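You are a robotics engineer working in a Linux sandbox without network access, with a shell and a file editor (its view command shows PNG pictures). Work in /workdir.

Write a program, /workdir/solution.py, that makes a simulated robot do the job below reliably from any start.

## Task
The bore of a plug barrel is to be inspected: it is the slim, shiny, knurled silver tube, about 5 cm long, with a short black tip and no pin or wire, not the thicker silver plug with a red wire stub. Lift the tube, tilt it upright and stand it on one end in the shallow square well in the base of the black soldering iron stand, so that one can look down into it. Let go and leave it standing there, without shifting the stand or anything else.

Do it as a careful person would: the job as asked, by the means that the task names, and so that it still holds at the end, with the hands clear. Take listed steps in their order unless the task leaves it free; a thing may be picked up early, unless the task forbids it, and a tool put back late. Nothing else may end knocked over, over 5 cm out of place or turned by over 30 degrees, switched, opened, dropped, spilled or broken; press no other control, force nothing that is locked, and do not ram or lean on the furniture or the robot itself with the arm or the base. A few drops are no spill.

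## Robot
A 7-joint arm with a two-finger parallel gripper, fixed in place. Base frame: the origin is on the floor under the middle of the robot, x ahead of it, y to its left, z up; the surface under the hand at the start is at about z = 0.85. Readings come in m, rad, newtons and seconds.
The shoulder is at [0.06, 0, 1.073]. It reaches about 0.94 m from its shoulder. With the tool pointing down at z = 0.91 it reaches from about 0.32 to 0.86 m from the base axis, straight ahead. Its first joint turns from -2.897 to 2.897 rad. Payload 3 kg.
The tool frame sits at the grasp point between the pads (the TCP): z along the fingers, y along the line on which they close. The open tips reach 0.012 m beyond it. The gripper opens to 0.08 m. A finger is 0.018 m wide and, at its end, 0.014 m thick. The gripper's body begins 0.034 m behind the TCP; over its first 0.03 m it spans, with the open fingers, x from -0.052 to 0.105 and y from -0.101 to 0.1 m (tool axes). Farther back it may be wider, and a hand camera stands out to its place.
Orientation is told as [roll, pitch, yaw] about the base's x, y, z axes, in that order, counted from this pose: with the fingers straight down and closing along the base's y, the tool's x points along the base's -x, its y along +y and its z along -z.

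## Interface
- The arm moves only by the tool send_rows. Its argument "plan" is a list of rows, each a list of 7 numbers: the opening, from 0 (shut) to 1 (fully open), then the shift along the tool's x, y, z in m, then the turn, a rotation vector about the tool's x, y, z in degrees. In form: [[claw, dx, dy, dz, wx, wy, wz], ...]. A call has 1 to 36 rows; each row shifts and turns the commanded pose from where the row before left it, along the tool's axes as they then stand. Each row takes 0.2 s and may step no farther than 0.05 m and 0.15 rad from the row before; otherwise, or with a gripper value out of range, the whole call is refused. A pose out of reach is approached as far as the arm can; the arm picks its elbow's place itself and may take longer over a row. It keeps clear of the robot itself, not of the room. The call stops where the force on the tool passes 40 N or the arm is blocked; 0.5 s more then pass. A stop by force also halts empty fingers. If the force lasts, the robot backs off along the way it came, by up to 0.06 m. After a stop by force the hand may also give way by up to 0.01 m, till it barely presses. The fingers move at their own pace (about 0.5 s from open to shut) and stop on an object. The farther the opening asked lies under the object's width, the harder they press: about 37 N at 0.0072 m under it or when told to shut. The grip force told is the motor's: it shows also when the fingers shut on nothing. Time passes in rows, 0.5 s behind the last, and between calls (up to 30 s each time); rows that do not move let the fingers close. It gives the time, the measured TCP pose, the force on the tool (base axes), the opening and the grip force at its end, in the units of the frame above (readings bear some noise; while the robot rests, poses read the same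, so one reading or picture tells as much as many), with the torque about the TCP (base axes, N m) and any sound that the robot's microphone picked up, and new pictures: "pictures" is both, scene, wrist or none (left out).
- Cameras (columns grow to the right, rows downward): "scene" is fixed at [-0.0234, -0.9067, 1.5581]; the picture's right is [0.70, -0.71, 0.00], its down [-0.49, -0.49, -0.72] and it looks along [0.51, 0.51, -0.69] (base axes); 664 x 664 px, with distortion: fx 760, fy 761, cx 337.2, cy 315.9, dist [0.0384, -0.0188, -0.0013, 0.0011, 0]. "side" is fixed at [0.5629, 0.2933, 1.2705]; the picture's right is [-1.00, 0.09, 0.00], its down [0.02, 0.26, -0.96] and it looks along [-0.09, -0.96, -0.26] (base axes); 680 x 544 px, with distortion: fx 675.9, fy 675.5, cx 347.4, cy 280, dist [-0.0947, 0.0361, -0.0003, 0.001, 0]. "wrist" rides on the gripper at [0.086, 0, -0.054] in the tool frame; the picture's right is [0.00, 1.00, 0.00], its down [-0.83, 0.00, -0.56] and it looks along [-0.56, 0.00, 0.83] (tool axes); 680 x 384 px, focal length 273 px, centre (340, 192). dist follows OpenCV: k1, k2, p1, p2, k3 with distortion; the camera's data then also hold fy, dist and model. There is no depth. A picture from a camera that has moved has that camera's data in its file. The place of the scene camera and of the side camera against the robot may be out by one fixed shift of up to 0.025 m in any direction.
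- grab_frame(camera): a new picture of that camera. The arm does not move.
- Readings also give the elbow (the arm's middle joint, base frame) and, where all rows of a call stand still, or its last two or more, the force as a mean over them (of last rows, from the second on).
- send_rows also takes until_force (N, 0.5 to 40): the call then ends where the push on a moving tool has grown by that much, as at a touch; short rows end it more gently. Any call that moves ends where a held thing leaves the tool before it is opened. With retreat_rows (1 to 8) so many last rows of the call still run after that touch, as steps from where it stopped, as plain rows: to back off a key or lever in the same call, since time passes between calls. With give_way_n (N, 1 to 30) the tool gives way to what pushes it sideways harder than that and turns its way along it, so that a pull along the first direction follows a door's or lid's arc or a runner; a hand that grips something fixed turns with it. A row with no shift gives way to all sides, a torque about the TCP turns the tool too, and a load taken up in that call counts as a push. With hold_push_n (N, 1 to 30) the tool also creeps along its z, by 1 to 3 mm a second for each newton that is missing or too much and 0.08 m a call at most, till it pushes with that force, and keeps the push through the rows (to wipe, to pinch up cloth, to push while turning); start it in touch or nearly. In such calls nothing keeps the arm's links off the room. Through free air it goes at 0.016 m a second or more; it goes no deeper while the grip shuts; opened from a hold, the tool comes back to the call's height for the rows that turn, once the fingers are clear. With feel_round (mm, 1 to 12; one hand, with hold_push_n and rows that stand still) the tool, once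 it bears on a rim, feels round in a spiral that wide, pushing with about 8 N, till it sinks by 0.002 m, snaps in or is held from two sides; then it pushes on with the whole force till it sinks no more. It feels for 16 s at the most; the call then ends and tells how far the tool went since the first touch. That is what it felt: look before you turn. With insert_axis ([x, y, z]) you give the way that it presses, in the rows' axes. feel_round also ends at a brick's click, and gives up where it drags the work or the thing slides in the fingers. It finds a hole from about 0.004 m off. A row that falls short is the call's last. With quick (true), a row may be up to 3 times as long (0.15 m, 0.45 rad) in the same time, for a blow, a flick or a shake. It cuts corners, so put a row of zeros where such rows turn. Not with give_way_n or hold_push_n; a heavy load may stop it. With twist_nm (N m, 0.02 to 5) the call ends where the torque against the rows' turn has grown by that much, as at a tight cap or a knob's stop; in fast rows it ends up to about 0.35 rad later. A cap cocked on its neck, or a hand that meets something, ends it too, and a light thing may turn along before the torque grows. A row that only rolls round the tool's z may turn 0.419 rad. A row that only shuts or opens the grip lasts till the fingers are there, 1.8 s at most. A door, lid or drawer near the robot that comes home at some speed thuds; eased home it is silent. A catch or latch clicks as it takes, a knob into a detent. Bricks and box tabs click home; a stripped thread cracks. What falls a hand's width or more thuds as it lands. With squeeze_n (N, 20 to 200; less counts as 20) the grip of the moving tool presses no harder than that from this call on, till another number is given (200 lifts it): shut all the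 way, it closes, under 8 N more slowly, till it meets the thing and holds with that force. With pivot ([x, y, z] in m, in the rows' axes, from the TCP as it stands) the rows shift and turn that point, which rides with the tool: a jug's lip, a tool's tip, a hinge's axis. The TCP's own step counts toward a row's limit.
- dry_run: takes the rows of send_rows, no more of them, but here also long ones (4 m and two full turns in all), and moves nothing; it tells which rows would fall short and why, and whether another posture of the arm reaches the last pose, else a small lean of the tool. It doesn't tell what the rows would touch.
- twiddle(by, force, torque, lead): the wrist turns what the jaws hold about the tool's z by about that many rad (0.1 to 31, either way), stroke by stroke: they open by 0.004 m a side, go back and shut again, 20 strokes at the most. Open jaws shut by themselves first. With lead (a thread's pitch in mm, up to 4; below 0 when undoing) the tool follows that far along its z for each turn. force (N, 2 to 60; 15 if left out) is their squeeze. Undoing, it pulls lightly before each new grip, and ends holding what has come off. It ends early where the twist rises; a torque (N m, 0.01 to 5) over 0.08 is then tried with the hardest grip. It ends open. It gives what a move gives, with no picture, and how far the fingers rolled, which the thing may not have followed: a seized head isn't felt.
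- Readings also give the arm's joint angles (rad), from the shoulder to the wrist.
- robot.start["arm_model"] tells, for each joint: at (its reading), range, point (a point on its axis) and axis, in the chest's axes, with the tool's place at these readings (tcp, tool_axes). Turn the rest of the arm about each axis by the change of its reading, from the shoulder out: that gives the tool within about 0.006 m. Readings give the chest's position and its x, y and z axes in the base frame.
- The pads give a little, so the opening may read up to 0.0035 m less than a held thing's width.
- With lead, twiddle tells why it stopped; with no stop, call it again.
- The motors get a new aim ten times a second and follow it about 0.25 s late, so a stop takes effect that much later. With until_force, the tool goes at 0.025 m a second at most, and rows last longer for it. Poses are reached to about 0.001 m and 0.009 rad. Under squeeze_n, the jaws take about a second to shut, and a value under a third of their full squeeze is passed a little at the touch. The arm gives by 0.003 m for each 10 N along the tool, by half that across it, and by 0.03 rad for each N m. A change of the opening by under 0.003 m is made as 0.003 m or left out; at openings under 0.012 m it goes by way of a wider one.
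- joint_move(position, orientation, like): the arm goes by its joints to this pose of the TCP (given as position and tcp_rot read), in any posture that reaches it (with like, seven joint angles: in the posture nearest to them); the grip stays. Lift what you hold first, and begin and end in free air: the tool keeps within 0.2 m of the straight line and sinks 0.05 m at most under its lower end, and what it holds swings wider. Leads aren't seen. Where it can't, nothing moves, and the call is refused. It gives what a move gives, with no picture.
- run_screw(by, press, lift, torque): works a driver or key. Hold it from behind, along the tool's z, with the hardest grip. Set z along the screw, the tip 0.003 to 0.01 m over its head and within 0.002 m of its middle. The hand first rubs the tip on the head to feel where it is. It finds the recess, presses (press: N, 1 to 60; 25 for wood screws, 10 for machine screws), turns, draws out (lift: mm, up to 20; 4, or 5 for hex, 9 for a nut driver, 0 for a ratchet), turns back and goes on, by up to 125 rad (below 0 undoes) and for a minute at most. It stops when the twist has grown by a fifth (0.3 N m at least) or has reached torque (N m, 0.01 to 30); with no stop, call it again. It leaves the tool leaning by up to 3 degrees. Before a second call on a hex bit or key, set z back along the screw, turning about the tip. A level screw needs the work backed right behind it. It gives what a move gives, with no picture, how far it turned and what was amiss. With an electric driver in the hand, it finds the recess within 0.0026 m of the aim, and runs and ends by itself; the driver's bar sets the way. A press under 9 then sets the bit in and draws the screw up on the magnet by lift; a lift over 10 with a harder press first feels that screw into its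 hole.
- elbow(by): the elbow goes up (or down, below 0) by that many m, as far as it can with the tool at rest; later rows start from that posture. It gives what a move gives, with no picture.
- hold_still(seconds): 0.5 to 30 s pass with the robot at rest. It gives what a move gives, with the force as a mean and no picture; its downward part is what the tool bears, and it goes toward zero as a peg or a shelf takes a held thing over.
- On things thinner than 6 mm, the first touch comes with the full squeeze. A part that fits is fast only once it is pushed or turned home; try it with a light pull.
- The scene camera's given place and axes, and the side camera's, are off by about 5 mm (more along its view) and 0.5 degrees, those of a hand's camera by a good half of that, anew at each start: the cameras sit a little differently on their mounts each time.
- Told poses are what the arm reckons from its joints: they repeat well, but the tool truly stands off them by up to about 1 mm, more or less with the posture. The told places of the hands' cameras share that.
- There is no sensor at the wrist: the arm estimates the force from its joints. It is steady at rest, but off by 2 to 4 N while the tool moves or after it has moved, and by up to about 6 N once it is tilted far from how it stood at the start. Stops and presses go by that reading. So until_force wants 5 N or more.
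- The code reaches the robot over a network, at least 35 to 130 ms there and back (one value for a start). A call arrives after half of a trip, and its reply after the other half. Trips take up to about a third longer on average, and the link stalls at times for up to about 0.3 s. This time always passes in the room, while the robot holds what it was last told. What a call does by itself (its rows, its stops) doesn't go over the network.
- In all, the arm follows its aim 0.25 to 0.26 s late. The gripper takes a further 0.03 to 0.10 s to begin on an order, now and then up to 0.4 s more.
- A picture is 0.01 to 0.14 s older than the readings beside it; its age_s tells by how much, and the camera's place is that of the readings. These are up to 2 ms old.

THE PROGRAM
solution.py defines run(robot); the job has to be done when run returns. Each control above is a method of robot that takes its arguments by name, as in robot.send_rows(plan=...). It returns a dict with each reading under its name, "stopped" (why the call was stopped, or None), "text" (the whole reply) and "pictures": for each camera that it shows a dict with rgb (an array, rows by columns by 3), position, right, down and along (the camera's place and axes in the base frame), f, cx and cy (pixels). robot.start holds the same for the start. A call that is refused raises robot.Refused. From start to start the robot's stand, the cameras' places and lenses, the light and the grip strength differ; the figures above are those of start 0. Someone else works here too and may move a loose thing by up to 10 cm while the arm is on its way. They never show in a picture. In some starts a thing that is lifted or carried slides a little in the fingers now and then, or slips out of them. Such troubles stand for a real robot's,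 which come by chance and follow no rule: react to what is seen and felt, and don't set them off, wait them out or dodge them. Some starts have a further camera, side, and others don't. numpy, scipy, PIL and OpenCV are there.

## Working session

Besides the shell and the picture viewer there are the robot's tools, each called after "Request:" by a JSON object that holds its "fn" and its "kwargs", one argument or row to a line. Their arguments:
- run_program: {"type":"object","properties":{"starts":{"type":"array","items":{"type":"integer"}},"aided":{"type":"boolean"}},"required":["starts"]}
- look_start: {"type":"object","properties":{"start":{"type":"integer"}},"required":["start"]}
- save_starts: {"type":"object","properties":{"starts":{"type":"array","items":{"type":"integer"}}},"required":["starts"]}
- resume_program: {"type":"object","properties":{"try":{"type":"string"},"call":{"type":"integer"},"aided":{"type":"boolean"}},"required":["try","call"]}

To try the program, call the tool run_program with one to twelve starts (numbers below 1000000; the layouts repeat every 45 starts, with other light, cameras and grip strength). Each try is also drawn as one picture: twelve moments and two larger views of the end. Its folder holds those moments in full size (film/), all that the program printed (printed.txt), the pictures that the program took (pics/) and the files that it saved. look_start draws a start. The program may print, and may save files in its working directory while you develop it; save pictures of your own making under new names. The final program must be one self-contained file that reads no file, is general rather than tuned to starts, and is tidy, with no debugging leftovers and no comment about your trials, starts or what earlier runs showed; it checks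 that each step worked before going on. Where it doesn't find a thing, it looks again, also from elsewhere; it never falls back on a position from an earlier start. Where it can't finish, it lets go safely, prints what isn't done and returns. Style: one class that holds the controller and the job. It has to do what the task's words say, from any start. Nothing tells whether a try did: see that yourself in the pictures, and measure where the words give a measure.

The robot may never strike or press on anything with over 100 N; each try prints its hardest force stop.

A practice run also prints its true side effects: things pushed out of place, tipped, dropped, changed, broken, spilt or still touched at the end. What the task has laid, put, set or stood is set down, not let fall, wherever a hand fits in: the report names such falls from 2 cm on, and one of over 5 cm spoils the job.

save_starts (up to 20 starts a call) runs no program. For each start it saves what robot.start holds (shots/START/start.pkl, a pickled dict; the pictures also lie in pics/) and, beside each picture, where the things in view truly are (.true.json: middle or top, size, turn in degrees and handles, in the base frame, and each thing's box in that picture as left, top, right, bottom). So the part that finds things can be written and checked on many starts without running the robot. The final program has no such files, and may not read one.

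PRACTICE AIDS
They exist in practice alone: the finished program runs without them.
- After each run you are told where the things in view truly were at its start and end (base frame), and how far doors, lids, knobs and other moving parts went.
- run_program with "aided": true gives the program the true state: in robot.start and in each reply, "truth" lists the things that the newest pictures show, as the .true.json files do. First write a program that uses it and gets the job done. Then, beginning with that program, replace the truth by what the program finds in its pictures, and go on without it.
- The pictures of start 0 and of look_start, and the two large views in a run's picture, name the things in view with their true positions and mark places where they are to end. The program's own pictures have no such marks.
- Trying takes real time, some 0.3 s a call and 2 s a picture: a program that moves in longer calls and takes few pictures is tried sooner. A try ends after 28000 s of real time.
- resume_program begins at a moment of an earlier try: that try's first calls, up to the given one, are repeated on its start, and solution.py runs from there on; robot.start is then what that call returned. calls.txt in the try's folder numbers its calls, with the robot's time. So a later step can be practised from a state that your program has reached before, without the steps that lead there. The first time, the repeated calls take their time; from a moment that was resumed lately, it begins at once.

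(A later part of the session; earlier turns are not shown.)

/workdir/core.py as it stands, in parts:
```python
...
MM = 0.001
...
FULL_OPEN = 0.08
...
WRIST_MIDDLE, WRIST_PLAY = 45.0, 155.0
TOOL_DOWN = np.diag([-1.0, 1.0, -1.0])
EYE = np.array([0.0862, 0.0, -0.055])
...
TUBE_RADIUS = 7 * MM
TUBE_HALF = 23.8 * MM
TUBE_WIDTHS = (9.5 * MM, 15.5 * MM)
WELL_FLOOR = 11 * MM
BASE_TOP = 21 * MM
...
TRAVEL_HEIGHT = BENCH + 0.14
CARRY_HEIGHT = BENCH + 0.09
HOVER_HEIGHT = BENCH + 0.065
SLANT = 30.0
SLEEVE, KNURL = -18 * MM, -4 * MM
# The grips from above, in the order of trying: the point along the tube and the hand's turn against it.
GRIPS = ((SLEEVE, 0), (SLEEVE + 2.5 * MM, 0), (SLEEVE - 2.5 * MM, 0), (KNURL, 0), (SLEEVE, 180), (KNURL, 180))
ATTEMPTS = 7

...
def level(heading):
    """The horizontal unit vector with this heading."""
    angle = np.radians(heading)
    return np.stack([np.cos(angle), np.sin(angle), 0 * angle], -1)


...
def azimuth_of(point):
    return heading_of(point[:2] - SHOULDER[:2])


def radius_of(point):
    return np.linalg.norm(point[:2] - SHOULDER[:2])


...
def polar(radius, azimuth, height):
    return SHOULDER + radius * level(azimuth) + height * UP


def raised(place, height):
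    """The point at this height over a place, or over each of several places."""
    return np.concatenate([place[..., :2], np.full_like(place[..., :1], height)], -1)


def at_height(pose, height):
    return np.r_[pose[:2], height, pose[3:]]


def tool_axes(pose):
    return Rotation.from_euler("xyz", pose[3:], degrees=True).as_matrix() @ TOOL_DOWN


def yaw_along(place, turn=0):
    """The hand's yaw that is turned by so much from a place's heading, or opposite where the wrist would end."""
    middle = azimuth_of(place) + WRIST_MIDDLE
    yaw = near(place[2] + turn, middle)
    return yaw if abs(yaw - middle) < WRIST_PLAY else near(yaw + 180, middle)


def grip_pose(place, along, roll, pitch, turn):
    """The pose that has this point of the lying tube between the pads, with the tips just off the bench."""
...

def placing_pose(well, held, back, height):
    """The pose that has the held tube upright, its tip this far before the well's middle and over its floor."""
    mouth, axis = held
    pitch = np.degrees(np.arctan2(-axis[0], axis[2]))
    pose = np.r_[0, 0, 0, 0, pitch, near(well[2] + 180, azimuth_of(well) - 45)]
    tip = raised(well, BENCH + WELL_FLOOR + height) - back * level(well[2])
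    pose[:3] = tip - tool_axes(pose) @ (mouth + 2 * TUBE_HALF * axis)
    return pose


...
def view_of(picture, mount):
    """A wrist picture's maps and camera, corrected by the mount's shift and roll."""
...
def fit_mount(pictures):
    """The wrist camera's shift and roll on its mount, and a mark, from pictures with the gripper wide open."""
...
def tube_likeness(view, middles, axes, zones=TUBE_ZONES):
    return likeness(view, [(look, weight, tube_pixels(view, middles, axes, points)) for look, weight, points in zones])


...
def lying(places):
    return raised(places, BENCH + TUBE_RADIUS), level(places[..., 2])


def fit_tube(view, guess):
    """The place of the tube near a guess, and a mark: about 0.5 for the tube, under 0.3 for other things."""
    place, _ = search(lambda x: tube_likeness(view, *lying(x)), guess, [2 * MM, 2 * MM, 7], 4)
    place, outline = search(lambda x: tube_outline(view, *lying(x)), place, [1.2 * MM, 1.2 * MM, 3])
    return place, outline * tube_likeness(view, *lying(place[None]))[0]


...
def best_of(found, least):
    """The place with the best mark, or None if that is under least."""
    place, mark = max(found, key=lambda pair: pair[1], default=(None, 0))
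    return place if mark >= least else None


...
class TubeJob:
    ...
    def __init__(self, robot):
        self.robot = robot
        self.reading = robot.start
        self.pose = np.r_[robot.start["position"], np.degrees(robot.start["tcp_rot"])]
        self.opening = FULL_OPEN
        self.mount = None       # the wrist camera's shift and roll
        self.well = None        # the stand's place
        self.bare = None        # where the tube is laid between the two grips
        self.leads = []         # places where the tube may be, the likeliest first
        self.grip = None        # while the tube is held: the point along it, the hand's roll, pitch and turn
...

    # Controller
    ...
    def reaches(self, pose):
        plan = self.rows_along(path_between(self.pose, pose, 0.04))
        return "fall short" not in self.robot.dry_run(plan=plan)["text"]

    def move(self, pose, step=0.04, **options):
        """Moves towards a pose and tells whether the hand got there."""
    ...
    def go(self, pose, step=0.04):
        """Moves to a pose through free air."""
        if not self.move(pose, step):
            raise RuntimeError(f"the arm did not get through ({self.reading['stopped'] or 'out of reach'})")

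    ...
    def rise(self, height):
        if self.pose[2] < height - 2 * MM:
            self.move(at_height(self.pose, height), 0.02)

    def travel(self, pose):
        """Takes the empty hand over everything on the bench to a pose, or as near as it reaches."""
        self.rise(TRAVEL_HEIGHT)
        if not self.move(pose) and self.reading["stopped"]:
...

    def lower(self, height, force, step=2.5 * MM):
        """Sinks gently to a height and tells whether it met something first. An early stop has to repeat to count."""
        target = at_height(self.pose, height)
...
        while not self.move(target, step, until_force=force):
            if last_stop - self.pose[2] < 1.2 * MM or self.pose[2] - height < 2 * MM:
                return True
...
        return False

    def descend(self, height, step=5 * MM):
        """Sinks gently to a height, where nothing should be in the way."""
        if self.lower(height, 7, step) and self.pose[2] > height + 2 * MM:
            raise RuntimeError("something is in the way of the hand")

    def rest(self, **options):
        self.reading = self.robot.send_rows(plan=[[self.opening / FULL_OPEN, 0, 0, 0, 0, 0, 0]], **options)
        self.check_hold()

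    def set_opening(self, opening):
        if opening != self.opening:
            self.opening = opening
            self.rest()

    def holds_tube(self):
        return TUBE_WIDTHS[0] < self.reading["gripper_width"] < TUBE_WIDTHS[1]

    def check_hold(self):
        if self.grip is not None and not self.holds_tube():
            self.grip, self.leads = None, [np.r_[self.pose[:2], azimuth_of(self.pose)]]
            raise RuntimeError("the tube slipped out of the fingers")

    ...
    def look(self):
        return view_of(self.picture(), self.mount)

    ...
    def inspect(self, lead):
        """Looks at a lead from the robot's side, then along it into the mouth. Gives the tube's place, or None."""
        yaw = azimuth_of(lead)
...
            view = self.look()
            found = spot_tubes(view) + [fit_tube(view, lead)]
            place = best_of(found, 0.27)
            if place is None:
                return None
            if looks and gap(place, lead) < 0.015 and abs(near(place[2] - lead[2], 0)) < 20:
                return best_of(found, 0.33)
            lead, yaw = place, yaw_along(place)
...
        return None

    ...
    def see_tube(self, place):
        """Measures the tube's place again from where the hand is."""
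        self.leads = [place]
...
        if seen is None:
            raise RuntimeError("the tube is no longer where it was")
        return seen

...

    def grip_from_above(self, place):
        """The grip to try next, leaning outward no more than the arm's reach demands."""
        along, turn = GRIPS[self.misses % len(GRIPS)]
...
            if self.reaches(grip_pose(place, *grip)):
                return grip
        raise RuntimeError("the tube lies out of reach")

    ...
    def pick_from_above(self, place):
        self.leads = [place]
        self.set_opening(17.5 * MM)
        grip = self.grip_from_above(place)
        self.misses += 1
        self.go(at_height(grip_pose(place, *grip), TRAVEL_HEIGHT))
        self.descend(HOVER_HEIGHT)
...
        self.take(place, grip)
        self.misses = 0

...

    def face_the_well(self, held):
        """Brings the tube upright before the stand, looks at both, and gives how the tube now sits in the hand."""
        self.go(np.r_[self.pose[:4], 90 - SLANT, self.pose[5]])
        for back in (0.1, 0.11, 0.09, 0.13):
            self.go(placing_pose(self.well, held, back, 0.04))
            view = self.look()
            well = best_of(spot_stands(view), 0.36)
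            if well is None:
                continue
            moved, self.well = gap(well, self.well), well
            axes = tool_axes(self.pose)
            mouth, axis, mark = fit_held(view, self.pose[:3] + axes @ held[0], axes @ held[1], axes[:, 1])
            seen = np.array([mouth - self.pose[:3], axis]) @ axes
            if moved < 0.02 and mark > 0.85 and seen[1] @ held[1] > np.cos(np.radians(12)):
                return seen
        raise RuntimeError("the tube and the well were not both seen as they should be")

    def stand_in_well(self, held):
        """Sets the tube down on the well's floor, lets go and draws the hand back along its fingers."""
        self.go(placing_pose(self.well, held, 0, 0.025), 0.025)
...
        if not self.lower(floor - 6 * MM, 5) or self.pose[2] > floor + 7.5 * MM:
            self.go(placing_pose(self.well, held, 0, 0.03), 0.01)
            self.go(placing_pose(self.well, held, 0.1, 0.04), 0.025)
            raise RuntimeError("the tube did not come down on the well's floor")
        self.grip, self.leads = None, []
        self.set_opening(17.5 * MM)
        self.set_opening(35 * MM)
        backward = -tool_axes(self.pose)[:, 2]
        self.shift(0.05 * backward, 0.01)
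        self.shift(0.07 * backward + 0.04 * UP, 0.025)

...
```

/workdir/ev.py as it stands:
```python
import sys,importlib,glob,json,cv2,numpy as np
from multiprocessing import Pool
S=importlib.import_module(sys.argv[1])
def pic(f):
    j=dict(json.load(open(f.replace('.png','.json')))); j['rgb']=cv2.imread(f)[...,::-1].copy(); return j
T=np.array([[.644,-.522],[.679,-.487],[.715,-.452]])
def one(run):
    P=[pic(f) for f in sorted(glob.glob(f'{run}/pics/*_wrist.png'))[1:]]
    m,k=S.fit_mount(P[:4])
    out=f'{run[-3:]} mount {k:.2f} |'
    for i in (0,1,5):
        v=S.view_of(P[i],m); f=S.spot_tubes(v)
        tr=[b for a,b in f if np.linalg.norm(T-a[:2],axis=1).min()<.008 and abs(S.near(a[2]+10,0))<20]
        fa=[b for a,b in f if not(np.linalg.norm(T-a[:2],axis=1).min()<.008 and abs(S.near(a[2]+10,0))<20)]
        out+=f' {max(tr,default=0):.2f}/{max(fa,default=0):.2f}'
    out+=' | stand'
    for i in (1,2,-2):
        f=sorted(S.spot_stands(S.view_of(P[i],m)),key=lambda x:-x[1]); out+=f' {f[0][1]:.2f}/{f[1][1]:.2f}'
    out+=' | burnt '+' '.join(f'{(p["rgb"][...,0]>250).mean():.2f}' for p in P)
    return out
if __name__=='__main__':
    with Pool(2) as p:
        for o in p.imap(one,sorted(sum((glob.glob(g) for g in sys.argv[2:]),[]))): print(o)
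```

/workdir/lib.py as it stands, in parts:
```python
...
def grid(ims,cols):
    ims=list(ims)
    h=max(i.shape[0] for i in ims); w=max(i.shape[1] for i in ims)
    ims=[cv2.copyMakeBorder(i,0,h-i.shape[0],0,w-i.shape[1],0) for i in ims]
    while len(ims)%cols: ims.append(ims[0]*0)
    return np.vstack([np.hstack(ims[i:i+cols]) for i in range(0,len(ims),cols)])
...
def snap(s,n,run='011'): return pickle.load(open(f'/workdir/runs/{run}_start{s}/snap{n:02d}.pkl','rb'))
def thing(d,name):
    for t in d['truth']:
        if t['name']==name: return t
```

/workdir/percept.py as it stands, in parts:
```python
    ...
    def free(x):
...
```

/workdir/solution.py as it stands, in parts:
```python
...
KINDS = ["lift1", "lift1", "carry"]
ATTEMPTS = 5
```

View /workdir/v/foot.png

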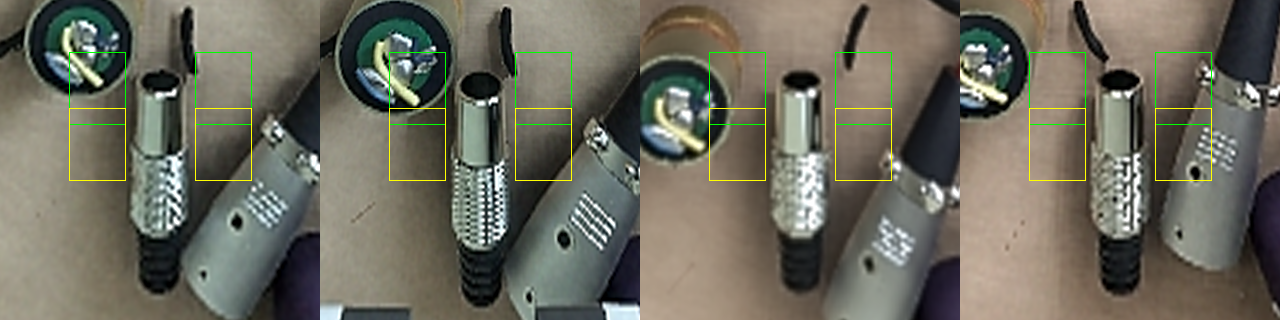

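```bash
cd /workdir && python3 - <<'E'
s=open('core.py').read()
def rep(a,b,n=1):
    global s
    assert s.count(a)==n,(a,s.count(a))
    s=s.replace(a,b)
def between(a,b,new):
    global s
    i=s.index(a); j=s.index(b,i)
    s=s[:i]+new+s[j:]
rep('''REACH = (0.3, 0.9)
''','''REACH = (0.3, 0.9)
TRAVEL_REACH = 0.785
''')
rep('''TUBE_WIDTHS = (9.5 * MM, 15.5 * MM)
''','')
between('SLEEVE, KNURL =','ATTEMPTS','''SLACK = 3.5 * MM
SLEEVE, KNURL, NECK = -18 * MM, -4 * MM, 14 * MM
# The grips from above, in the order of trying: the point along the tube and the hand's turn against its heading.
GRIPS = ((SLEEVE, 0), (SLEEVE + 2 * MM, 0), (0, 90), (NECK, 0), (SLEEVE - 2 * MM, 0), (KNURL, 0), (KNURL, 180))
''')
rep("ATTEMPTS = 7","ATTEMPTS = 5")
rep('''def placing_pose(well''','''def span_of(grip):
    """The tube's size between the pads: its length where the hand is turned across it, else its diameter."""
    return 2 * (TUBE_HALF if abs(level(grip[-1])[1]) > 0.5 else TUBE_RADIUS)


def placing_pose(well''')
between('    def travel(self','    def rest(self','''    def travel(self, pose):
        """Takes the empty hand over everything on the bench to a pose, or as near to it as it reaches."""
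        self.rise(TRAVEL_HEIGHT)
        radius = np.clip(radius_of(pose), REACH[0], TRAVEL_REACH)
        if not self.move(np.r_[polar(radius, azimuth_of(pose), pose[2]), pose[3:]]) and self.reading["stopped"]:
            raise RuntimeError(f"the arm did not get through ({self.reading['stopped']})")

    def lower(self, pose, force, step=2.5 * MM):
        """Sinks gently to a pose and tells whether it met something first. An early stop has to repeat to count."""
        last_stop = np.inf
        while not self.move(pose, step, until_force=force):
            if last_stop - self.pose[2] < 1.2 * MM or self.pose[2] - pose[2] < 2 * MM:
                return True
            last_stop = self.pose[2]
        return False

    def descend(self, pose, step):
        """Sinks gently to a pose and tells whether the way was free."""
        self.lower(pose, 7, step)
        return self.pose[2] - pose[2] < 2 * MM

''')
rep('''    def holds_tube(self):
        return TUBE_WIDTHS[0] < self.reading["gripper_width"] < TUBE_WIDTHS[1]
''','''    def holds(self, grip):
        return -4.5 * MM < self.reading["gripper_width"] - span_of(grip) < 1.5 * MM
''')
rep("and not self.holds_tube():","and not self.holds(self.grip):")
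rep('''        self.misses = 0         # grips from above in a row that did not get it
''','')
rep("stand_off = polar(min(radius_of(lead) - 0.04, 0.75), yaw, TRAVEL_HEIGHT)\n        for looks in range(4):\n            self.travel(np.r_[stand_off, 0, 0, yaw])",
    "for looks in range(4):\n            self.travel(np.r_[raised(lead, TRAVEL_HEIGHT) - 0.04 * level(yaw), 0, 0, yaw])")
rep("            stand_off = raised(place, TRAVEL_HEIGHT) - 0.04 * level(yaw)\n","")
rep("seen = best_of([fit_tube(self.look(), place)], 0.3)","seen = best_of([fit_tube(self.look(), place)], 0.22)")
between('    def grip_from_above','    def face_the_well','''    def grip_in_reach(self, place, along, turn):
        """This grip from above, leaning outward no more than the arm's reach demands."""
        yaw = yaw_along(place, turn)
        outward = level(azimuth_of(place) - yaw)
        for lean in (0, 6, 12, 18, 24):
            grip = along, np.clip(lean * outward[1], -6, 6), -lean * outward[0], yaw - place[2]
            if self.reaches(at_height(grip_pose(place, *grip), HOVER_HEIGHT)):
                return grip
        return None

    def take(self, place, grip):
        """Sinks round the tube, shuts the fingers on it and lifts it. Tells whether that worked."""
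        pose, opening = grip_pose(place, *grip), self.opening
        self.go(at_height(pose, self.pose[2]), 0.015)
        if not self.descend(pose, 2.5 * MM):
            return False
        self.set_opening(0.0)
        if not self.holds(grip):
            self.set_opening(opening)
            return False
        self.grip = grip
        self.rise(CARRY_HEIGHT)
        return True

    def pick_from_above(self, place):
        """Tries one grip after another, as the tube's neighbours may leave room for only some of them."""
        for along, turn in GRIPS:
            self.travel(at_height(grip_pose(place, along, 0, 0, yaw_along(place, turn) - place[2]), TRAVEL_HEIGHT))
            grip = self.grip_in_reach(place, along, turn)
            if grip is None:
                continue
            self.set_opening(span_of(grip) + SLACK)
            if self.descend(at_height(grip_pose(place, *grip), HOVER_HEIGHT), 5 * MM):
                place = self.see_tube(place)
                if self.take(place, grip):
                    return
        raise RuntimeError("the fingers found no room round the tube")

    def lay_down(self):
        """Lays the held tube on the bare part of the bench and lifts the hand off it."""
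        pose, span = grip_pose(self.bare, *self.grip), span_of(self.grip)
        self.rise(CARRY_HEIGHT)
        self.go(np.r_[pose[:2], CARRY_HEIGHT, self.pose[3:5], pose[5]])
        self.go(at_height(pose, CARRY_HEIGHT))
        self.lower(at_height(pose, pose[2] - 3 * MM), 5)
        self.grip, self.leads = None, [self.bare]
        self.set_opening(span + SLACK)
        self.set_opening(span + 12 * MM)
        self.rise(HOVER_HEIGHT)

    def pick_slanted(self):
        """Takes the tube from the bare part of the bench. Gives its mouth and axis in the tool frame."""
        grip = KNURL, 0, -SLANT, 0
        self.set_opening(span_of(grip) + 12 * MM)
        self.go(at_height(grip_pose(self.bare, SLEEVE, 0, 0, 0), HOVER_HEIGHT))
        place = self.see_tube(self.bare)
        if not self.take(place, grip):
            raise RuntimeError("the slanted fingers did not get the tube")
        pose, (middle, axis) = grip_pose(place, *grip), lying(place)
        return np.array([middle - TUBE_HALF * axis - pose[:3], axis]) @ tool_axes(pose)

''')
rep('''        floor = placing_pose(self.well, held, 0, 0)[2]
        if not self.lower(floor - 6 * MM, 5) or self.pose[2] > floor + 7.5 * MM:
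''','''        touched = self.lower(placing_pose(self.well, held, 0, -6 * MM), 5)
        if not touched or self.pose[2] > placing_pose(self.well, held, 0, 0.75 * (BASE_TOP - WELL_FLOOR))[2]:
''')
rep("        self.set_opening(17.5 * MM)\n","        self.set_opening(2 * TUBE_RADIUS + SLACK)\n")
open('core.py','w').write(s)
E
awk 'length>120' core.py; (cat core.py tail_log.py tail_fault.py; echo 'KINDS = ["lift1", "lift1", "carry"]'; echo 'ATTEMPTS = 3') > solution.py; python3 -c "import solution"
```

```text
(no output)
```

Request:
{"fn": "run_program", "kwargs": {
  "starts": [11,12,13,15],
  "aided": true
}}

```text
start 11: the program ran to its end; ended at 150 s after 83 calls; force stops 0; side effects: none; picture: runs/018_start11/film.png
truly, at the start (base frame, m): knurled plug barrel middle [0.679, -0.487, 0.857], turned 86.0 degrees; iron stand sponge well top [0.384, -0.703, 0.861], turned 167.0 degrees; new brass piezo disc middle [0.124, -0.59, 0.85], turned -135.0 degrees; brass tip cleaner middle [0.046, -0.696, 0.859], turned -135.0 degrees; tip cleaner tray middle [0.046, -0.696, 0.854], turned -135.0 degrees; spool of solder middle [0.014, -0.806, 0.864], turned -135.0 degrees; amplifier power key middle [0.128, -0.865, 0.895], slid to -0.0 (shut 0.0, open 0.001); soldering iron cord middle [0.345, -0.645, 0.856]
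truly, at the end (base frame, m): knurled plug barrel middle [0.384, -0.703, 0.885], turned 32.0 degrees; iron stand sponge well top [0.384, -0.703, 0.861], turned 167.0 degrees; soldering iron cord middle [0.345, -0.645, 0.856]; soldering iron stand middle [0.425, -0.712, 0.906], turned 167.0 degrees; new brass piezo disc middle [0.124, -0.59, 0.85], turned -135.0 degrees; clear plastic tub middle [0.454, -0.567, 0.879], turned -135.0 degrees; jack plug of the blue cable middle [0.373, -0.847, 0.857], turned -157.0 degrees; taped red lead middle [0.454, -0.566, 0.862], turned -135.0 degrees; string of hot glue middle [0.481, -0.625, 0.851], turned -135.0 degrees; amplifier gain knob middle [0.149, -0.887, 0.903], turned to 0.0 degrees (shut 0.0, open 270.0); brass tip cleaner middle [0.046, -0.696, 0.859], turned -135.0 degrees; tip cleaner tray middle [0.046, -0.696, 0.854], turned -135.0 degrees; blue microphone cable middle [0.501, -0.734, 0.854]; test amplifier middle [0.131, -0.909, 0.873], turned -135.0 degrees; small jack plug middle [0.406, -0.454, 0.855], turned -141.0 degrees; taped splice middle [0.539, -0.639, 0.853], turned -135.0 degrees
truly, parts that move: amplifier power key slides from 0 (shut) to 1 (open) mm: -0 at the start, -0 to -0 on the way, -0 at the end; pliers arm turns from 0 (shut) to 30 (open) degrees: -0 at the start, -0 to -0 on the way, -0 at the end; wire stripper lever turns from 0 (shut) to 11 (open) degrees: -0 at the start, -0 to -0 on the way, -0 at the end; top right small parts cabinet drawer slides from 0 (shut) to 125 (open) mm: 0 at the start, 0 to 0 on the way, 0 at the end; middle right small parts cabinet drawer slides from 0 (shut) to 125 (open) mm: 0 at the start, 0 to 0 on the way, 0 at the end; sprung tester contact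 slides from 0 (shut) to 3 (open) mm: -0 at the start, -0 to -0 on the way, -0 at the end; recorder mark key slides from 0 (shut) to 1 (open) mm: -0 at the start, -0 to -0 on the way, -0 at the end; recorder file key slides from 0 (shut) to 1 (open) mm: -0 at the start, -0 to -0 on the way, -0 at the end
FAULT carry
DROP at [0.5515, -0.4826, 0.9391]
Setback: the tube slipped out of the fingers.
Done: the tube stands upright in the well.

start 12: the program ran to its end; ended at 239 s after 134 calls; force stops 0; side effects: none; picture: runs/018_start12/film.png
truly, at the start (base frame, m): knurled plug barrel middle [0.644, -0.522, 0.857], turned 86.0 degrees; iron stand sponge well top [0.348, -0.738, 0.861], turned 167.0 degrees; usb plug middle [0.459, -0.36, 0.854], turned 7.0 degrees; pliers arm middle [0.577, -0.311, 0.854], turned to -0.0 degrees (shut 0.0, open 30.0); usb lead middle [0.533, -0.377, 0.853]; long-nose pliers middle [0.605, -0.316, 0.854], turned -135.0 degrees; small clear bag middle [0.495, -0.419, 0.85], its own corners [[0.506, -0.363, 0.85], [0.44, -0.433, 0.85], [0.485, -0.476, 0.85], [0.551, -0.406, 0.85]], 100% lying open; mini usb plug middle [0.419, -0.437, 0.854], turned -61.0 degrees; soldering iron middle [0.598, -0.337, 0.871], turned 92.0 degrees; recorder power key middle [0.501, -0.477, 0.879], slid to -0.0 (shut 0.0, open 0.001); recorder file key middle [0.512, -0.475, 0.879], slid to -0.0 (shut 0.0, open 0.001); recorder mark key middle [0.524, -0.472, 0.879], slid to -0.0 (shut 0.0, open 0.001); recorder erase key middle [0.536, -0.469, 0.88], slid to -0.0 (shut 0.0, open 0.001); ferrite bead middle [0.572, -0.428, 0.858], turned -94.0 degrees; recorder gain minus key middle [0.505, -0.493, 0.879], slid to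 -0.0 (shut 0.0, open 0.001); pocket audio recorder middle [0.519, -0.476, 0.866], turned 13.0 degrees
truly, at the end (base frame, m): knurled plug barrel middle [0.348, -0.739, 0.885], turned 32.0 degrees; iron stand sponge well top [0.348, -0.738, 0.861], turned 167.0 degrees; soldering iron cord middle [0.31, -0.68, 0.856]; soldering iron stand middle [0.39, -0.748, 0.906], turned 167.0 degrees; new brass piezo disc middle [0.088, -0.626, 0.85], turned -135.0 degrees; clear plastic tub middle [0.419, -0.602, 0.879], turned -135.0 degrees; jack plug of the blue cable middle [0.337, -0.883, 0.857], turned -157.0 degrees; taped red lead middle [0.419, -0.601, 0.862], turned -135.0 degrees; string of hot glue middle [0.445, -0.66, 0.851], turned -135.0 degrees; amplifier gain knob middle [0.113, -0.922, 0.903], turned to 0.0 degrees (shut 0.0, open 270.0); brass tip cleaner middle [0.011, -0.732, 0.859], turned -135.0 degrees; tip cleaner tray middle [0.011, -0.732, 0.854], turned -135.0 degrees; blue microphone cable middle [0.466, -0.77, 0.854]; small jack plug middle [0.371, -0.489, 0.855], turned -142.0 degrees; test amplifier middle [0.095, -0.944, 0.873], turned -135.0 degrees; taped splice middle [0.503, -0.674, 0.853], turned -135.0 degrees
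truly, parts that move: pliers arm turns from 0 (shut) to 30 (open) degrees: -0 at the start, -0 to -0 on the way, -0 at the end; recorder power key slides from 0 (shut) to 1 (open) mm: -0 at the start, -0 to -0 on the way, -0 at the end; recorder file key slides from 0 (shut) to 1 (open) mm: -0 at the start, -0 to -0 on the way, -0 at the end; recorder mark key slides from 0 (shut) to 1 (open) mm: -0 at the start, -0 to -0 on the way, -0 at the end; recorder erase key slides from 0 (shut) to 1 (open) mm: -0 at the start, -0 to -0 on the way, -0 at the end; recorder gain minus key slides from 0 (shut) to 1 (open) mm: -0 at the start, -0 to -0 on the way, -0 at the end; sprung tester contact slides from 0 (shut) to 3 (open) mm: -0 at the start, -0 to -0 on the way, -0 at the end; wire stripper lever turns from 0 (shut) to 11 (open) degrees: -0 at the start, -0 to -0 on the way, -0 at the end
FAULT lift1
DROP at [0.6248, -0.5197, 0.9209]
Setback: the tube slipped out of the fingers.
Setback: the tube is no longer where it was.
Done: the tube stands upright in the well.

start 13: the program ran to its end; ended at 137 s after 76 calls; force stops 0; side effects: none; picture: runs/018_start13/film.png
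truly, at the start (base frame, m): knurled plug barrel middle [0.715, -0.452, 0.857], turned 86.0 degrees; iron stand sponge well top [0.419, -0.667, 0.861], turned 167.0 degrees; small jack plug middle [0.442, -0.419, 0.855], turned -142.0 degrees; mini usb plug middle [0.489, -0.366, 0.854], turned -61.0 degrees; new brass piezo disc middle [0.159, -0.555, 0.85], turned -135.0 degrees; clear plastic tub middle [0.49, -0.531, 0.879], turned -135.0 degrees; soldering iron cord middle [0.38, -0.609, 0.856]; taped red lead middle [0.49, -0.53, 0.862], turned -135.0 degrees; usb plug middle [0.53, -0.289, 0.854], turned 7.0 degrees; recorder power key middle [0.571, -0.407, 0.879], slid to -0.0 (shut 0.0, open 0.001); recorder gain minus key middle [0.575, -0.422, 0.879], slid to -0.0 (shut 0.0, open 0.001); recorder file key middle [0.583, -0.404, 0.879], slid to -0.0 (shut 0.0, open 0.001); recorder gain plus key middle [0.586, -0.42, 0.879], slid to -0.0 (shut 0.0, open 0.001); recorder record key middle [0.582, -0.443, 0.879], slid to -0.0 (shut 0.0, open 0.001); thick black insulation offcut middle [0.54, -0.491, 0.852], turned -135.0 degrees; rubber band seam middle [0.552, -0.465, 0.851], turned -109.0 degrees
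truly, at the end (base frame, m): knurled plug barrel middle [0.42, -0.667, 0.885], turned -148.0 degrees; iron stand sponge well top [0.419, -0.667, 0.861], turned 167.0 degrees; soldering iron cord middle [0.38, -0.609, 0.856]; soldering iron stand middle [0.46, -0.677, 0.906], turned 167.0 degrees; new brass piezo disc middle [0.159, -0.555, 0.85], turned -135.0 degrees; clear plastic tub middle [0.49, -0.531, 0.879], turned -135.0 degrees; jack plug of the blue cable middle [0.408, -0.812, 0.857], turned -157.0 degrees; taped red lead middle [0.49, -0.53, 0.862], turned -135.0 degrees; string of hot glue middle [0.516, -0.589, 0.851], turned -135.0 degrees; amplifier gain knob middle [0.184, -0.851, 0.903], turned to 0.0 degrees (shut 0.0, open 270.0); brass tip cleaner middle [0.081, -0.661, 0.859], turned -135.0 degrees; tip cleaner tray middle [0.081, -0.661, 0.854], turned -135.0 degrees; blue microphone cable middle [0.537, -0.699, 0.854]; small jack plug middle [0.442, -0.419, 0.855], turned -142.0 degrees; test amplifier middle [0.166, -0.873, 0.873], turned -135.0 degrees; taped splice middle [0.574, -0.604, 0.853], turned -135.0 degrees
truly, parts that move: recorder power key slides from 0 (shut) to 1 (open) mm: -0 at the start, -0 to -0 on the way, -0 at the end; recorder gain minus key slides from 0 (shut) to 1 (open) mm: -0 at the start, -0 to -0 on the way, -0 at the end; recorder file key slides from 0 (shut) to 1 (open) mm: -0 at the start, -0 to -0 on the way, -0 at the end; recorder gain plus key slides from 0 (shut) to 1 (open) mm: -0 at the start, -0 to -0 on the way, -0 at the end; recorder record key slides from 0 (shut) to 1 (open) mm: -0 at the start, -0 to -0 on the way, -0 at the end; pliers arm turns from 0 (shut) to 30 (open) degrees: -0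 at the start, -0 to -0 on the way, -0 at the end; wire stripper lever turns from 0 (shut) to 11 (open) degrees: -0 at the start, -0 to -0 on the way, -0 at the end; sprung tester contact slides from 0 (shut) to 3 (open) mm: -0 at the start, -0 to -0 on the way, -0 at the end
FAULT lift1
DROP at [0.6964, -0.4489, 0.8833]
Setback: the tube slipped out of the fingers.
Done: the tube stands upright in the well.

start 15: the program ran to its end; ended at 173 s after 103 calls; force stops 0; side effects: offcut black was pushed out of place; picture: runs/018_start15/film.png
truly, at the start (base frame, m): knurled plug barrel middle [0.644, -0.522, 0.857], turned 86.0 degrees; iron stand sponge well top [0.348, -0.738, 0.861], turned 167.0 degrees; new brass piezo disc middle [0.088, -0.626, 0.85], turned -135.0 degrees; small jack plug middle [0.371, -0.489, 0.855], turned -142.0 degrees; mini usb plug middle [0.419, -0.437, 0.854], turned -61.0 degrees; usb plug middle [0.459, -0.36, 0.854], turned 7.0 degrees
truly, at the end (base frame, m): knurled plug barrel middle [0.635, -0.524, 0.857], turned 77.0 degrees; iron stand sponge well top [0.348, -0.738, 0.861], turned 167.0 degrees; microphone capsule middle [0.6, -0.533, 0.863], turned -135.0 degrees; xlr plug middle [0.639, -0.486, 0.858], turned 136.0 degrees; thick black insulation offcut middle [0.607, -0.554, 0.852], turned -135.0 degrees; thick black insulation offcut middle [0.607, -0.493, 0.852], turned 71.0 degrees; recorder play key middle [0.542, -0.507, 0.88], slid to -0.0 (shut 0.0, open 0.001); cross-head screwdriver middle [0.754, -0.491, 0.861], turned -3.0 degrees; thick black insulation offcut middle [0.586, -0.575, 0.852], turned -135.0 degrees; recorder stop key middle [0.527, -0.51, 0.879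], slid to -0.0 (shut 0.0, open 0.001); round contact microphone middle [0.638, -0.598, 0.854], turned -69.0 degrees; recorder erase key middle [0.536, -0.469, 0.88], slid to -0.0 (shut 0.0, open 0.001); red insulation offcut middle [0.658, -0.603, 0.851], turned -135.0 degrees; recorder mark key middle [0.524, -0.472, 0.879], slid to -0.0 (shut 0.0, open 0.001); recorder record key middle [0.512, -0.514, 0.879], slid to -0.0 (shut 0.0, open 0.001); recorder gain plus key middle [0.515, -0.49, 0.879], slid to -0.0 (shut 0.0, open 0.001)
truly, parts that move: recorder erase key slides from 0 (shut) to 1 (open) mm: -0 at the start, -0 to -0 on the way, -0 at the end; recorder mark key slides from 0 (shut) to 1 (open) mm: -0 at the start, -0 to -0 on the way, -0 at the end; recorder file key slides from 0 (shut) to 1 (open) mm: -0 at the start, -0 to -0 on the way, -0 at the end; recorder power key slides from 0 (shut) to 1 (open) mm: -0 at the start, -0 to -0 on the way, -0 at the end; recorder gain plus key slides from 0 (shut) to 1 (open) mm: -0 at the start, -0 to -0 on the way, -0 at the end; pliers arm turns from 0 (shut) to 30 (open) degrees: -0 at the start, -0 to -0 on the way, -0 at the end; recorder play key slides from 0 (shut) to 1 (open) mm: -0 at the start, -0 to -0 on the way, -0 at the end; recorder gain minus key slides from 0 (shut) to 1 (open) mm: -0 at the start, -0 to -0 on the way, -0 at the end
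FAULT lift1
DROP at [0.6258, -0.5182, 0.9021]
Setback: the tube slipped out of the fingers.
Setback: the tube is no longer where it was.
Setback: the tube is no longer where it was.
Not done: the tube is not standing in the well.
```

```bash
cd /workdir && for s in 12 15; do echo == $s; grep -E "DROP|see_tube|stopped|OOR|set_opening<take" runs/018_start$s/log.txt | grep -v "lay_down\|stand_in_well" | sed 's/stopped in row.*/STOP/; s/rest<picture<look<//; s/<pick_from_above//; s/lower<descend<//' | cut -c1-170 ; done; cat > t.py <<'E'
import sys; sys.argv=['x','core']
import core as S, numpy as np, glob, cv2, lib
from ev import pic
from core import *
P=[pic(f) for f in sorted(glob.glob(f'runs/018_start15/pics/*_wrist.png'))[1:]]
m,k=fit_mount(P[:4])
ims=[]
for i,p in enumerate(P):
    if p['position'][2]<0.98:
        v=view_of(p,m); pl=np.array([.644,-.522,-10]) if i<9 else np.array([.635,-.524,-19])
        f=fit_tube(v,pl); print(i,f,tube_likeness(v,*lying(f[0][None])))
        ims.append(p['rgb'][60:330,190:490,::-1])
cv2.imwrite('v/d15.png',lib.grid(ims[:4],4))
E
python3 t.py
```

```text
== 12
19 t=35.6 see_tube p=[0.6242, -0.5196, 0.915] r=[0.0, -0.3, -9.8] w=0.0179 F=[-1.1, 1.8, 0.7]  T[0.644, -0.522, 0.857] tilt 90 yaw 86.0 
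22 t=42.1 rest<set_opening<take p=[0.6247, -0.5199, 0.8654] r=[-0.2, 0.2, -9.9] w=0.0108 F=[-0.8, 1.8, 2.8]  
DROP at [0.6248, -0.5197, 0.9209]
44 t=82.4 see_tube p=[0.6133, -0.5159, 0.9155] r=[0.3, 0.0, -15.3] w=0.0181 F=[0.3, 0.4, 1.2]  T[0.632, -0.52, 0.857] tilt 90 yaw -105.0 
46 t=86.8 take p=[0.6147, -0.5157, 0.8885] r=[-0.3, 0.0, -15.3] w=0.0181 F=[-1.0, 3.3, 0.8] STOP
47 t=88.1 take p=[0.6146, -0.5159, 0.8885] r=[-0.4, -0.1, -15.3] w=0.0179 F=[-0.7, 1.8, 1.5] STOP
52 t=95.2 see_tube p=[0.6149, -0.5149, 0.9145] r=[0.1, -0.2, -15.3] w=0.0181 F=[0.0, 1.6, 0.7]  T[0.632, -0.52, 0.857] tilt 90 yaw -105.0 
54 t=99.5 take p=[0.6162, -0.5167, 0.8884] r=[0.1, 0.3, -15.3] w=0.0179 F=[-0.6, 2.0, 0.8] STOP
55 t=100.8 take p=[0.6162, -0.5164, 0.8884] r=[0.1, 0.3, -15.3] w=0.0179 F=[-1.0, 0.2, 1.7] STOP
61 t=111.7 see_tube p=[0.6298, -0.5196, 0.9149] r=[-0.2, -0.1, 74.5] w=0.0509 F=[-0.6, -0.3, 1.3]  T[0.632, -0.52, 0.857] tilt 90 yaw -105.0 
82 t=146.8 see_tube p=[0.6139, -0.5151, 0.9152] r=[-0.2, -0.1, -15.5] w=0.0179 F=[-2.2, 0.4, 0.2]  T[0.632, -0.52, 0.857] tilt 90 yaw -105.0 
84 t=151.1 take p=[0.6141, -0.5158, 0.8888] r=[0.3, -0.1, -15.5] w=0.0179 F=[-1.8, 1.4, 1.9] STOP
85 t=152.4 take p=[0.614, -0.5159, 0.8887] r=[0.1, 0.2, -15.5] w=0.0179 F=[-1.6, 0.8, 1.3] STOP
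90 t=159.6 see_tube p=[0.6148, -0.5155, 0.915] r=[0.2, 0.2, -15.5] w=0.0179 F=[-1.3, -0.1, -0.3]  T[0.632, -0.52, 0.857] tilt 90 yaw -105.0 
92 t=163.8 take p=[0.6162, -0.5155, 0.8883] r=[-0.4, -0.2, -15.0] w=0.0179 F=[-0.5, 0.4, 2.1] STOP
93 t=165.3 take p=[0.6161, -0.5155, 0.8884] r=[-0.3, -0.4, -14.9] w=0.0179 F=[-1.3, 0.5, 2.7] STOP
99 t=176.1 see_tube p=[0.6295, -0.5205, 0.9139] r=[0.3, -0.2, 74.7] w=0.0509 F=[-0.4, -0.4, -0.6]  T[0.632, -0.52, 0.857] tilt 90 yaw -105.0 
101 t=180.7 take p=[0.6326, -0.5201, 0.8854] r=[-0.1, -0.2, 74.2] w=0.0509 F=[1.4, 0.4, 0.4] STOP
103 t=184.6 rest<set_opening<take p=[0.6311, -0.5213, 0.8647] r=[-0.1, 0.3, 74.2] w=0.0477 F=[-1.7, 0.1, 0.7]  
115 t=208.8 see_tube p=[0.2252, -0.425, 0.9147] r=[-0.3, 0.0, -145.4] w=0.0256 F=[-1.9, 0.9, 0.7]  T[0.212, -0.44, 0.857] tilt 90 yaw 124.0 
118 t=218.0 rest<set_opening<take<pick_slanted p=[0.2205, -0.4333, 0.8666] r=[0.3, -30.0, -146.7] w=0.0127 F=[1.7, 1.0, -2.5]  
== 15
19 t=34.8 see_tube p=[0.6256, -0.5191, 0.9144] r=[0.2, 0.0, -9.5] w=0.017 F=[-0.8, 0.4, 0.5]  T[0.644, -0.522, 0.857] tilt 90 yaw 86.0 
22 t=41.1 rest<set_opening<take p=[0.6252, -0.5186, 0.8653] r=[-0.3, 0.1, -10.0] w=0.0109 F=[0.0, 0.6, 2.7]  
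DROP at [0.6258, -0.5182, 0.9021]
44 t=77.9 see_tube p=[0.618, -0.5184, 0.915] r=[-0.1, 0.1, -13.0] w=0.0177 F=[0.2, 0.9, 0.5]  T[0.635, -0.524, 0.857] tilt 90 yaw 78.0 
46 t=82.0 take p=[0.6177, -0.5208, 0.8888] r=[-0.2, 0.1, -12.5] w=0.0174 F=[-1.0, 1.6, 1.3] STOP
47 t=83.3 take p=[0.6182, -0.5206, 0.8888] r=[-0.4, 0.0, -12.5] w=0.0177 F=[-1.6, 1.5, 0.4] STOP
52 t=90.1 see_tube p=[0.6181, -0.5201, 0.9151] r=[0.2, -0.2, -12.0] w=0.0177 F=[-1.0, -0.5, -0.4]  T[0.635, -0.524, 0.857] tilt 90 yaw 78.0 
54 t=94.5 take p=[0.6192, -0.5206, 0.8863] r=[0.2, 0.3, -12.5] w=0.0177 F=[-0.3, 0.8, -0.1] STOP
55 t=95.8 take p=[0.6197, -0.5206, 0.8862] r=[0.0, 0.2, -12.5] w=0.0177 F=[-0.4, 1.1, 0.2] STOP
61 t=106.0 see_tube p=[0.6341, -0.5233, 0.9147] r=[0.1, 0.3, 78.1] w=0.0515 F=[0.4, 2.3, -0.1]  T[0.635, -0.524, 0.857] tilt 90 yaw 78.0 
82 t=143.6 see_tube p=[0.6172, -0.5198, 0.9151] r=[-0.3, -0.1, -13.1] w=0.0174 F=[-2.2, 1.2, 1.6]  T[0.635, -0.524, 0.857] tilt 90 yaw 78.0 
84 t=147.9 take p=[0.6172, -0.5197, 0.8888] r=[0.3, 0.3, -12.1] w=0.0174 F=[-1.1, 0.4, 2.3] STOP
85 t=149.2 take p=[0.6173, -0.52, 0.8888] r=[0.1, 0.2, -12.1] w=0.0174 F=[-0.7, 0.5, 1.3] STOP
90 t=156.0 see_tube p=[0.6183, -0.5202, 0.9146] r=[0.1, 0.2, -11.6] w=0.0174 F=[-1.1, 1.3, 0.2]  T[0.635, -0.524, 0.857] tilt 90 yaw 78.0 
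92 t=160.3 take p=[0.6201, -0.5208, 0.886] r=[-0.5, -0.1, -12.1] w=0.0174 F=[-0.9, 1.5, 0.7] STOP
93 t=161.5 take p=[0.6198, -0.5207, 0.886] r=[-0.5, -0.1, -12.1] w=0.0174 F=[-0.7, 1.5, 0.5] STOP
99 t=171.7 see_tube p=[0.6349, -0.524, 0.9149] r=[0.0, -0.2, 77.5] w=0.0515 F=[0.0, -0.7, 0.4]  T[0.635, -0.524, 0.857] tilt 90 yaw 77.0 
7 (array([  0.64284139,  -0.52261372, -10.03651486]), np.float64(0.49154521621056124)) [0.76685448]
15 (array([  0.63469391,  -0.5240362 , -12.30794418]), np.float64(0.46306145063122184)) [0.75663708]
16 (array([  0.63464057,  -0.5240549 , -12.19580163]), np.float64(0.4510499233149432)) [0.76171071]
17 (array([  0.63574907,  -0.52268437, -28.24817926]), np.float64(0.16888401066907047)) [0.604986]
25 (array([  0.63446892,  -0.52401522, -11.85710603]), np.float64(0.49005738364915963)) [0.78982328]
26 (array([  0.63484244,  -0.52385869, -12.25226175]), np.float64(0.46155796417638767)) [0.74727883]
27 (array([  0.63510324,  -0.52447589, -13.09110527]), np.float64(0.24947842187102845)) [0.52697896]
```

View /workdir/v/d15.png

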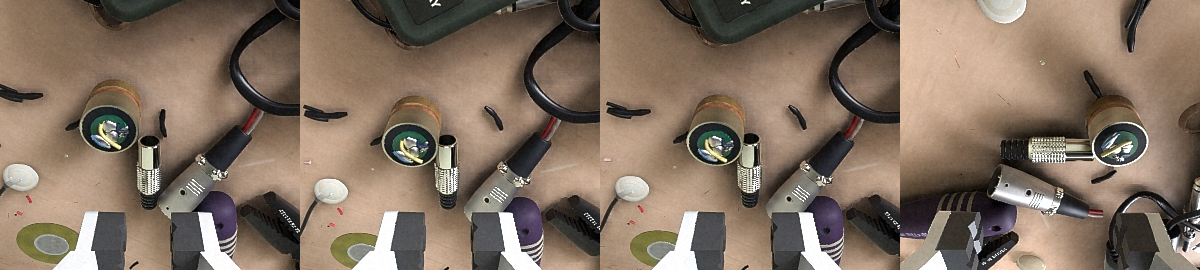

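```bash
cd /workdir && cat > t.py <<'E'
import lib, numpy as np
for s in lib.S11:
    a,b=lib.snap(s,6),lib.snap(s,9)
    B=np.array(lib.thing(a,'knurled plug barrel')['centre'])
    out=f'{s}: '
    for t in a['truth']:
        if 'centre' in t and np.linalg.norm(np.array(t['centre'])-B)<0.05 and 'barrel' not in t['name']:
            c=[u for u in b['truth'] if u['name']==t['name']]
            if not c: out+=f" {t['name'][:9]} unseen;"; continue
            u=min(c,key=lambda u:np.linalg.norm(np.array(u['centre'])-t['centre']))
            out+=f" {t['name'][:9]} {1000*np.linalg.norm(np.array(u['centre'])-t['centre']):.0f}mm {u.get('yaw',0)-t.get('yaw',0):.0f}deg;"
    print(out)
a=lib.snap(13,6); B=np.array(lib.thing(a,'knurled plug barrel')['centre'])
for t in a['truth']:
    if 'centre' in t and np.linalg.norm(np.array(t['centre'])-B)<0.05: print(t)
E
python3 t.py
```

```text
13:  microphon 0mm 0deg; xlr plug 1mm -1deg; thick bla 3mm 8deg; thick bla 0mm 0deg;
14:  microphon 0mm 0deg; xlr plug 0mm 1deg; thick bla 2mm 0deg; thick bla 0mm 0deg;
15:  microphon 0mm 0deg; xlr plug 1mm 1deg; thick bla 2mm 7deg; thick bla 0mm 0deg;
16:  microphon 0mm 0deg; xlr plug 1mm 2deg; thick bla 0mm 0deg; thick bla 0mm 0deg;
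17:  microphon 0mm 0deg; xlr plug 0mm 1deg; thick bla 1mm 0deg; thick bla 0mm 0deg;
18:  microphon 0mm 0deg; xlr plug 0mm 1deg; thick bla 1mm 0deg; thick bla 0mm 0deg;
19:  microphon 0mm 0deg; xlr plug 1mm 1deg; thick bla 3mm 1deg; thick bla 0mm 0deg;
20:  microphon 0mm 0deg; xlr plug 0mm 1deg; thick bla 4mm 1deg; thick bla 0mm 0deg;
21:  microphon 0mm 0deg; xlr plug 13mm 6deg; thick bla 0mm 0deg; thick bla 0mm 0deg;
22:  microphon 0mm 0deg; xlr plug 1mm 1deg; thick bla 2mm 0deg; thick bla 0mm 0deg;
23:  microphon 0mm 0deg; xlr plug 0mm 1deg; thick bla 3mm 1deg; thick bla 0mm 0deg;
42:  microphon 0mm 0deg; xlr plug 2mm 1deg; thick bla 1mm 14deg; thick bla 0mm 0deg;
50:  microphon 0mm 0deg; xlr plug 0mm 1deg; thick bla 0mm 0deg; thick bla 0mm 0deg;
{'name': 'knurled plug barrel', 'centre': [0.715, -0.452, 0.857], 'size': [0.014, 0.014, 0.048], 'yaw': 86.0, 'tilt': 90, 'foot_top_z': [0.85, 0.864]}
{'name': 'microphone capsule', 'centre': [0.67, -0.461, 0.863], 'size': [0.026, 0.026, 0.027], 'yaw': -135.0, 'tilt': 0, 'foot_top_z': [0.85, 0.877]}
{'name': 'xlr plug', 'centre': [0.711, -0.416, 0.858], 'size': [0.076, 0.019, 0.019], 'yaw': 135.0, 'tilt': 6, 'foot_top_z': [0.844, 0.872]}
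{'name': 'thick black insulation offcut', 'centre': [0.685, -0.439, 0.852], 'size': [0.013, 0.014, 0.003], 'yaw': -135.0, 'tilt': 0, 'foot_top_z': [0.85, 0.853]}
{'name': 'thick black insulation offcut', 'centre': [0.678, -0.483, 0.852], 'size': [0.009, 0.015, 0.004], 'yaw': -135.0, 'tilt': 0, 'foot_top_z': [0.85, 0.854]}
```

```bash
cd /workdir && cat > t.py <<'E'
import lib, numpy as np
for s in lib.S11:
    a=lib.snap(s,6)
    B=np.array(lib.thing(a,'knurled plug barrel')['centre'])
    out=f'{s}: '
    T=[t for t in a['truth'] if 'centre' in t and np.linalg.norm(np.array(t['centre'])-B)<0.04 and t['name'][:3] in('xlr','thi','knu')]
    for t in sorted(T,key=lambda t:t['name']):
        out+=' | '+t['name'][:3]
        for n in (7,8,9,10):
            if n==10 or (n==9 and t['name'][:3]=='knu'): continue
            c=[u for u in lib.snap(s,n)['truth'] if u['name']==t['name']]
            u=min(c,key=lambda u:np.linalg.norm(np.array(u['centre'])-t['centre'])) if c else None
            d=1000*np.linalg.norm(np.array(u['centre'])-t['centre']) if c else 99
            out+=f" {d:.0f}/{u.get('yaw',0)-t.get('yaw',0):.0f}" if d<18 else ' -'
    p=lib.snap(s,8); 
    out+=f" z {p['position'][2]:.4f}"
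    for n in (9,10):
        q=lib.snap(s,n); b=lib.thing(q,'knurled plug barrel'); out+=f" dz{n} {1000*(b['centre'][2]-q['position'][2]):.1f} tilt {b['tilt']}"
    print(out)
E
python3 t.py
```

```text
Traceback (most recent call last):
  File "/workdir/t.py", line 16, in <module>
    out+=f" z {p['position'][2]:.4f}"
               ~^^^^^^^^^^^^
KeyError: 'position'
```

```bash
cd /workdir && python3 -c "
import lib; d=lib.snap(13,8); print({k:(type(v).__name__ if k in('truth','pictures','rgb','cam') else str(v)[:200]) for k,v in d.items()})"; sed -n 60,80p collect1.py
```

```text
{'pic': "{'position': array([ 0.6126, -0.4379,  0.9207]), 'right': array([ 0.1377,  0.9905, -0.0037]), 'down': array([ 0.8176, -0.1115,  0.5648]), 'along': array([ 0.559 , -0.0808, -0.8253]), 'f': 272.7, 'cx':", 'truth': 'list', 'last': '{\'stopped\': None, \'text\': "time_s: 26.8\\nposition: [0.6984, -0.4493, 0.8658]\\ntcp_rot: [-0.003, -0.002, -0.138]\\ncontact_force: [1.5, -0.7, 4.1]\\nmean force: [1.72, -0.64, 4.19]\\nmoment: [0.22, 0.15, '}
        a.go(SH+0.64*hd(az0+k)+1.04*Z,tool(az0+k)); tb('survey')
    a.go(W-0.06*hd(wy)+1.0*Z,tool(wy)); tb('stand')
    az=np.degrees(np.arctan2(W[1],W[0]-0.06))
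    a.go(SH+0.42*hd(az)+1.08*Z,tool(az)); tb('bare')
    ab=np.degrees(np.arctan2(B[1],B[0]-0.06))
    a.go(B-0.02*hd(ab)+0.96*Z,tool(ab)); tb('close')
    if np.linalg.norm(seen['knurled plug barrel'][:2]-B[:2])>0.003: print('BARREL MOVED',B,seen['knurled plug barrel']); a.snap('scene'); return
    a.grip(0.0175)
    a.go(B-0.0187*hd(by)+0.93*Z,tool(by)); tb('above')
    G=B-0.0187*hd(by)
    a.go(G+0.9*Z,tool(by)); tb('hover')
    if np.linalg.norm(seen['knurled plug barrel'][:2]-B[:2])>0.003: print('BARREL MOVED',B,seen['knurled plug barrel']); a.snap('scene'); return
    a.go(G+0.865*Z,tool(by),step=0.005,until_force=7)
    a.grip(0.0); tb('shut')
    a.go(G+0.945*Z,tool(by),step=0.015); tb('lifted')
    S=SH+0.46*hd(az+8); sy=az+8-75
    a.go(S+0.945*Z,tool(sy)); tb('carried')
    if a.last['gripper_width']<0.005: print('LOST'); a.snap('scene'); return
    a.go(S+0.878*Z,tool(sy)); a.go(S+0.860*Z,tool(sy),step=0.002,until_force=5); tb('laid')
    a.grip(0.026)
    a.go(S+0.9*Z,tool(sy)); tb('up')
```

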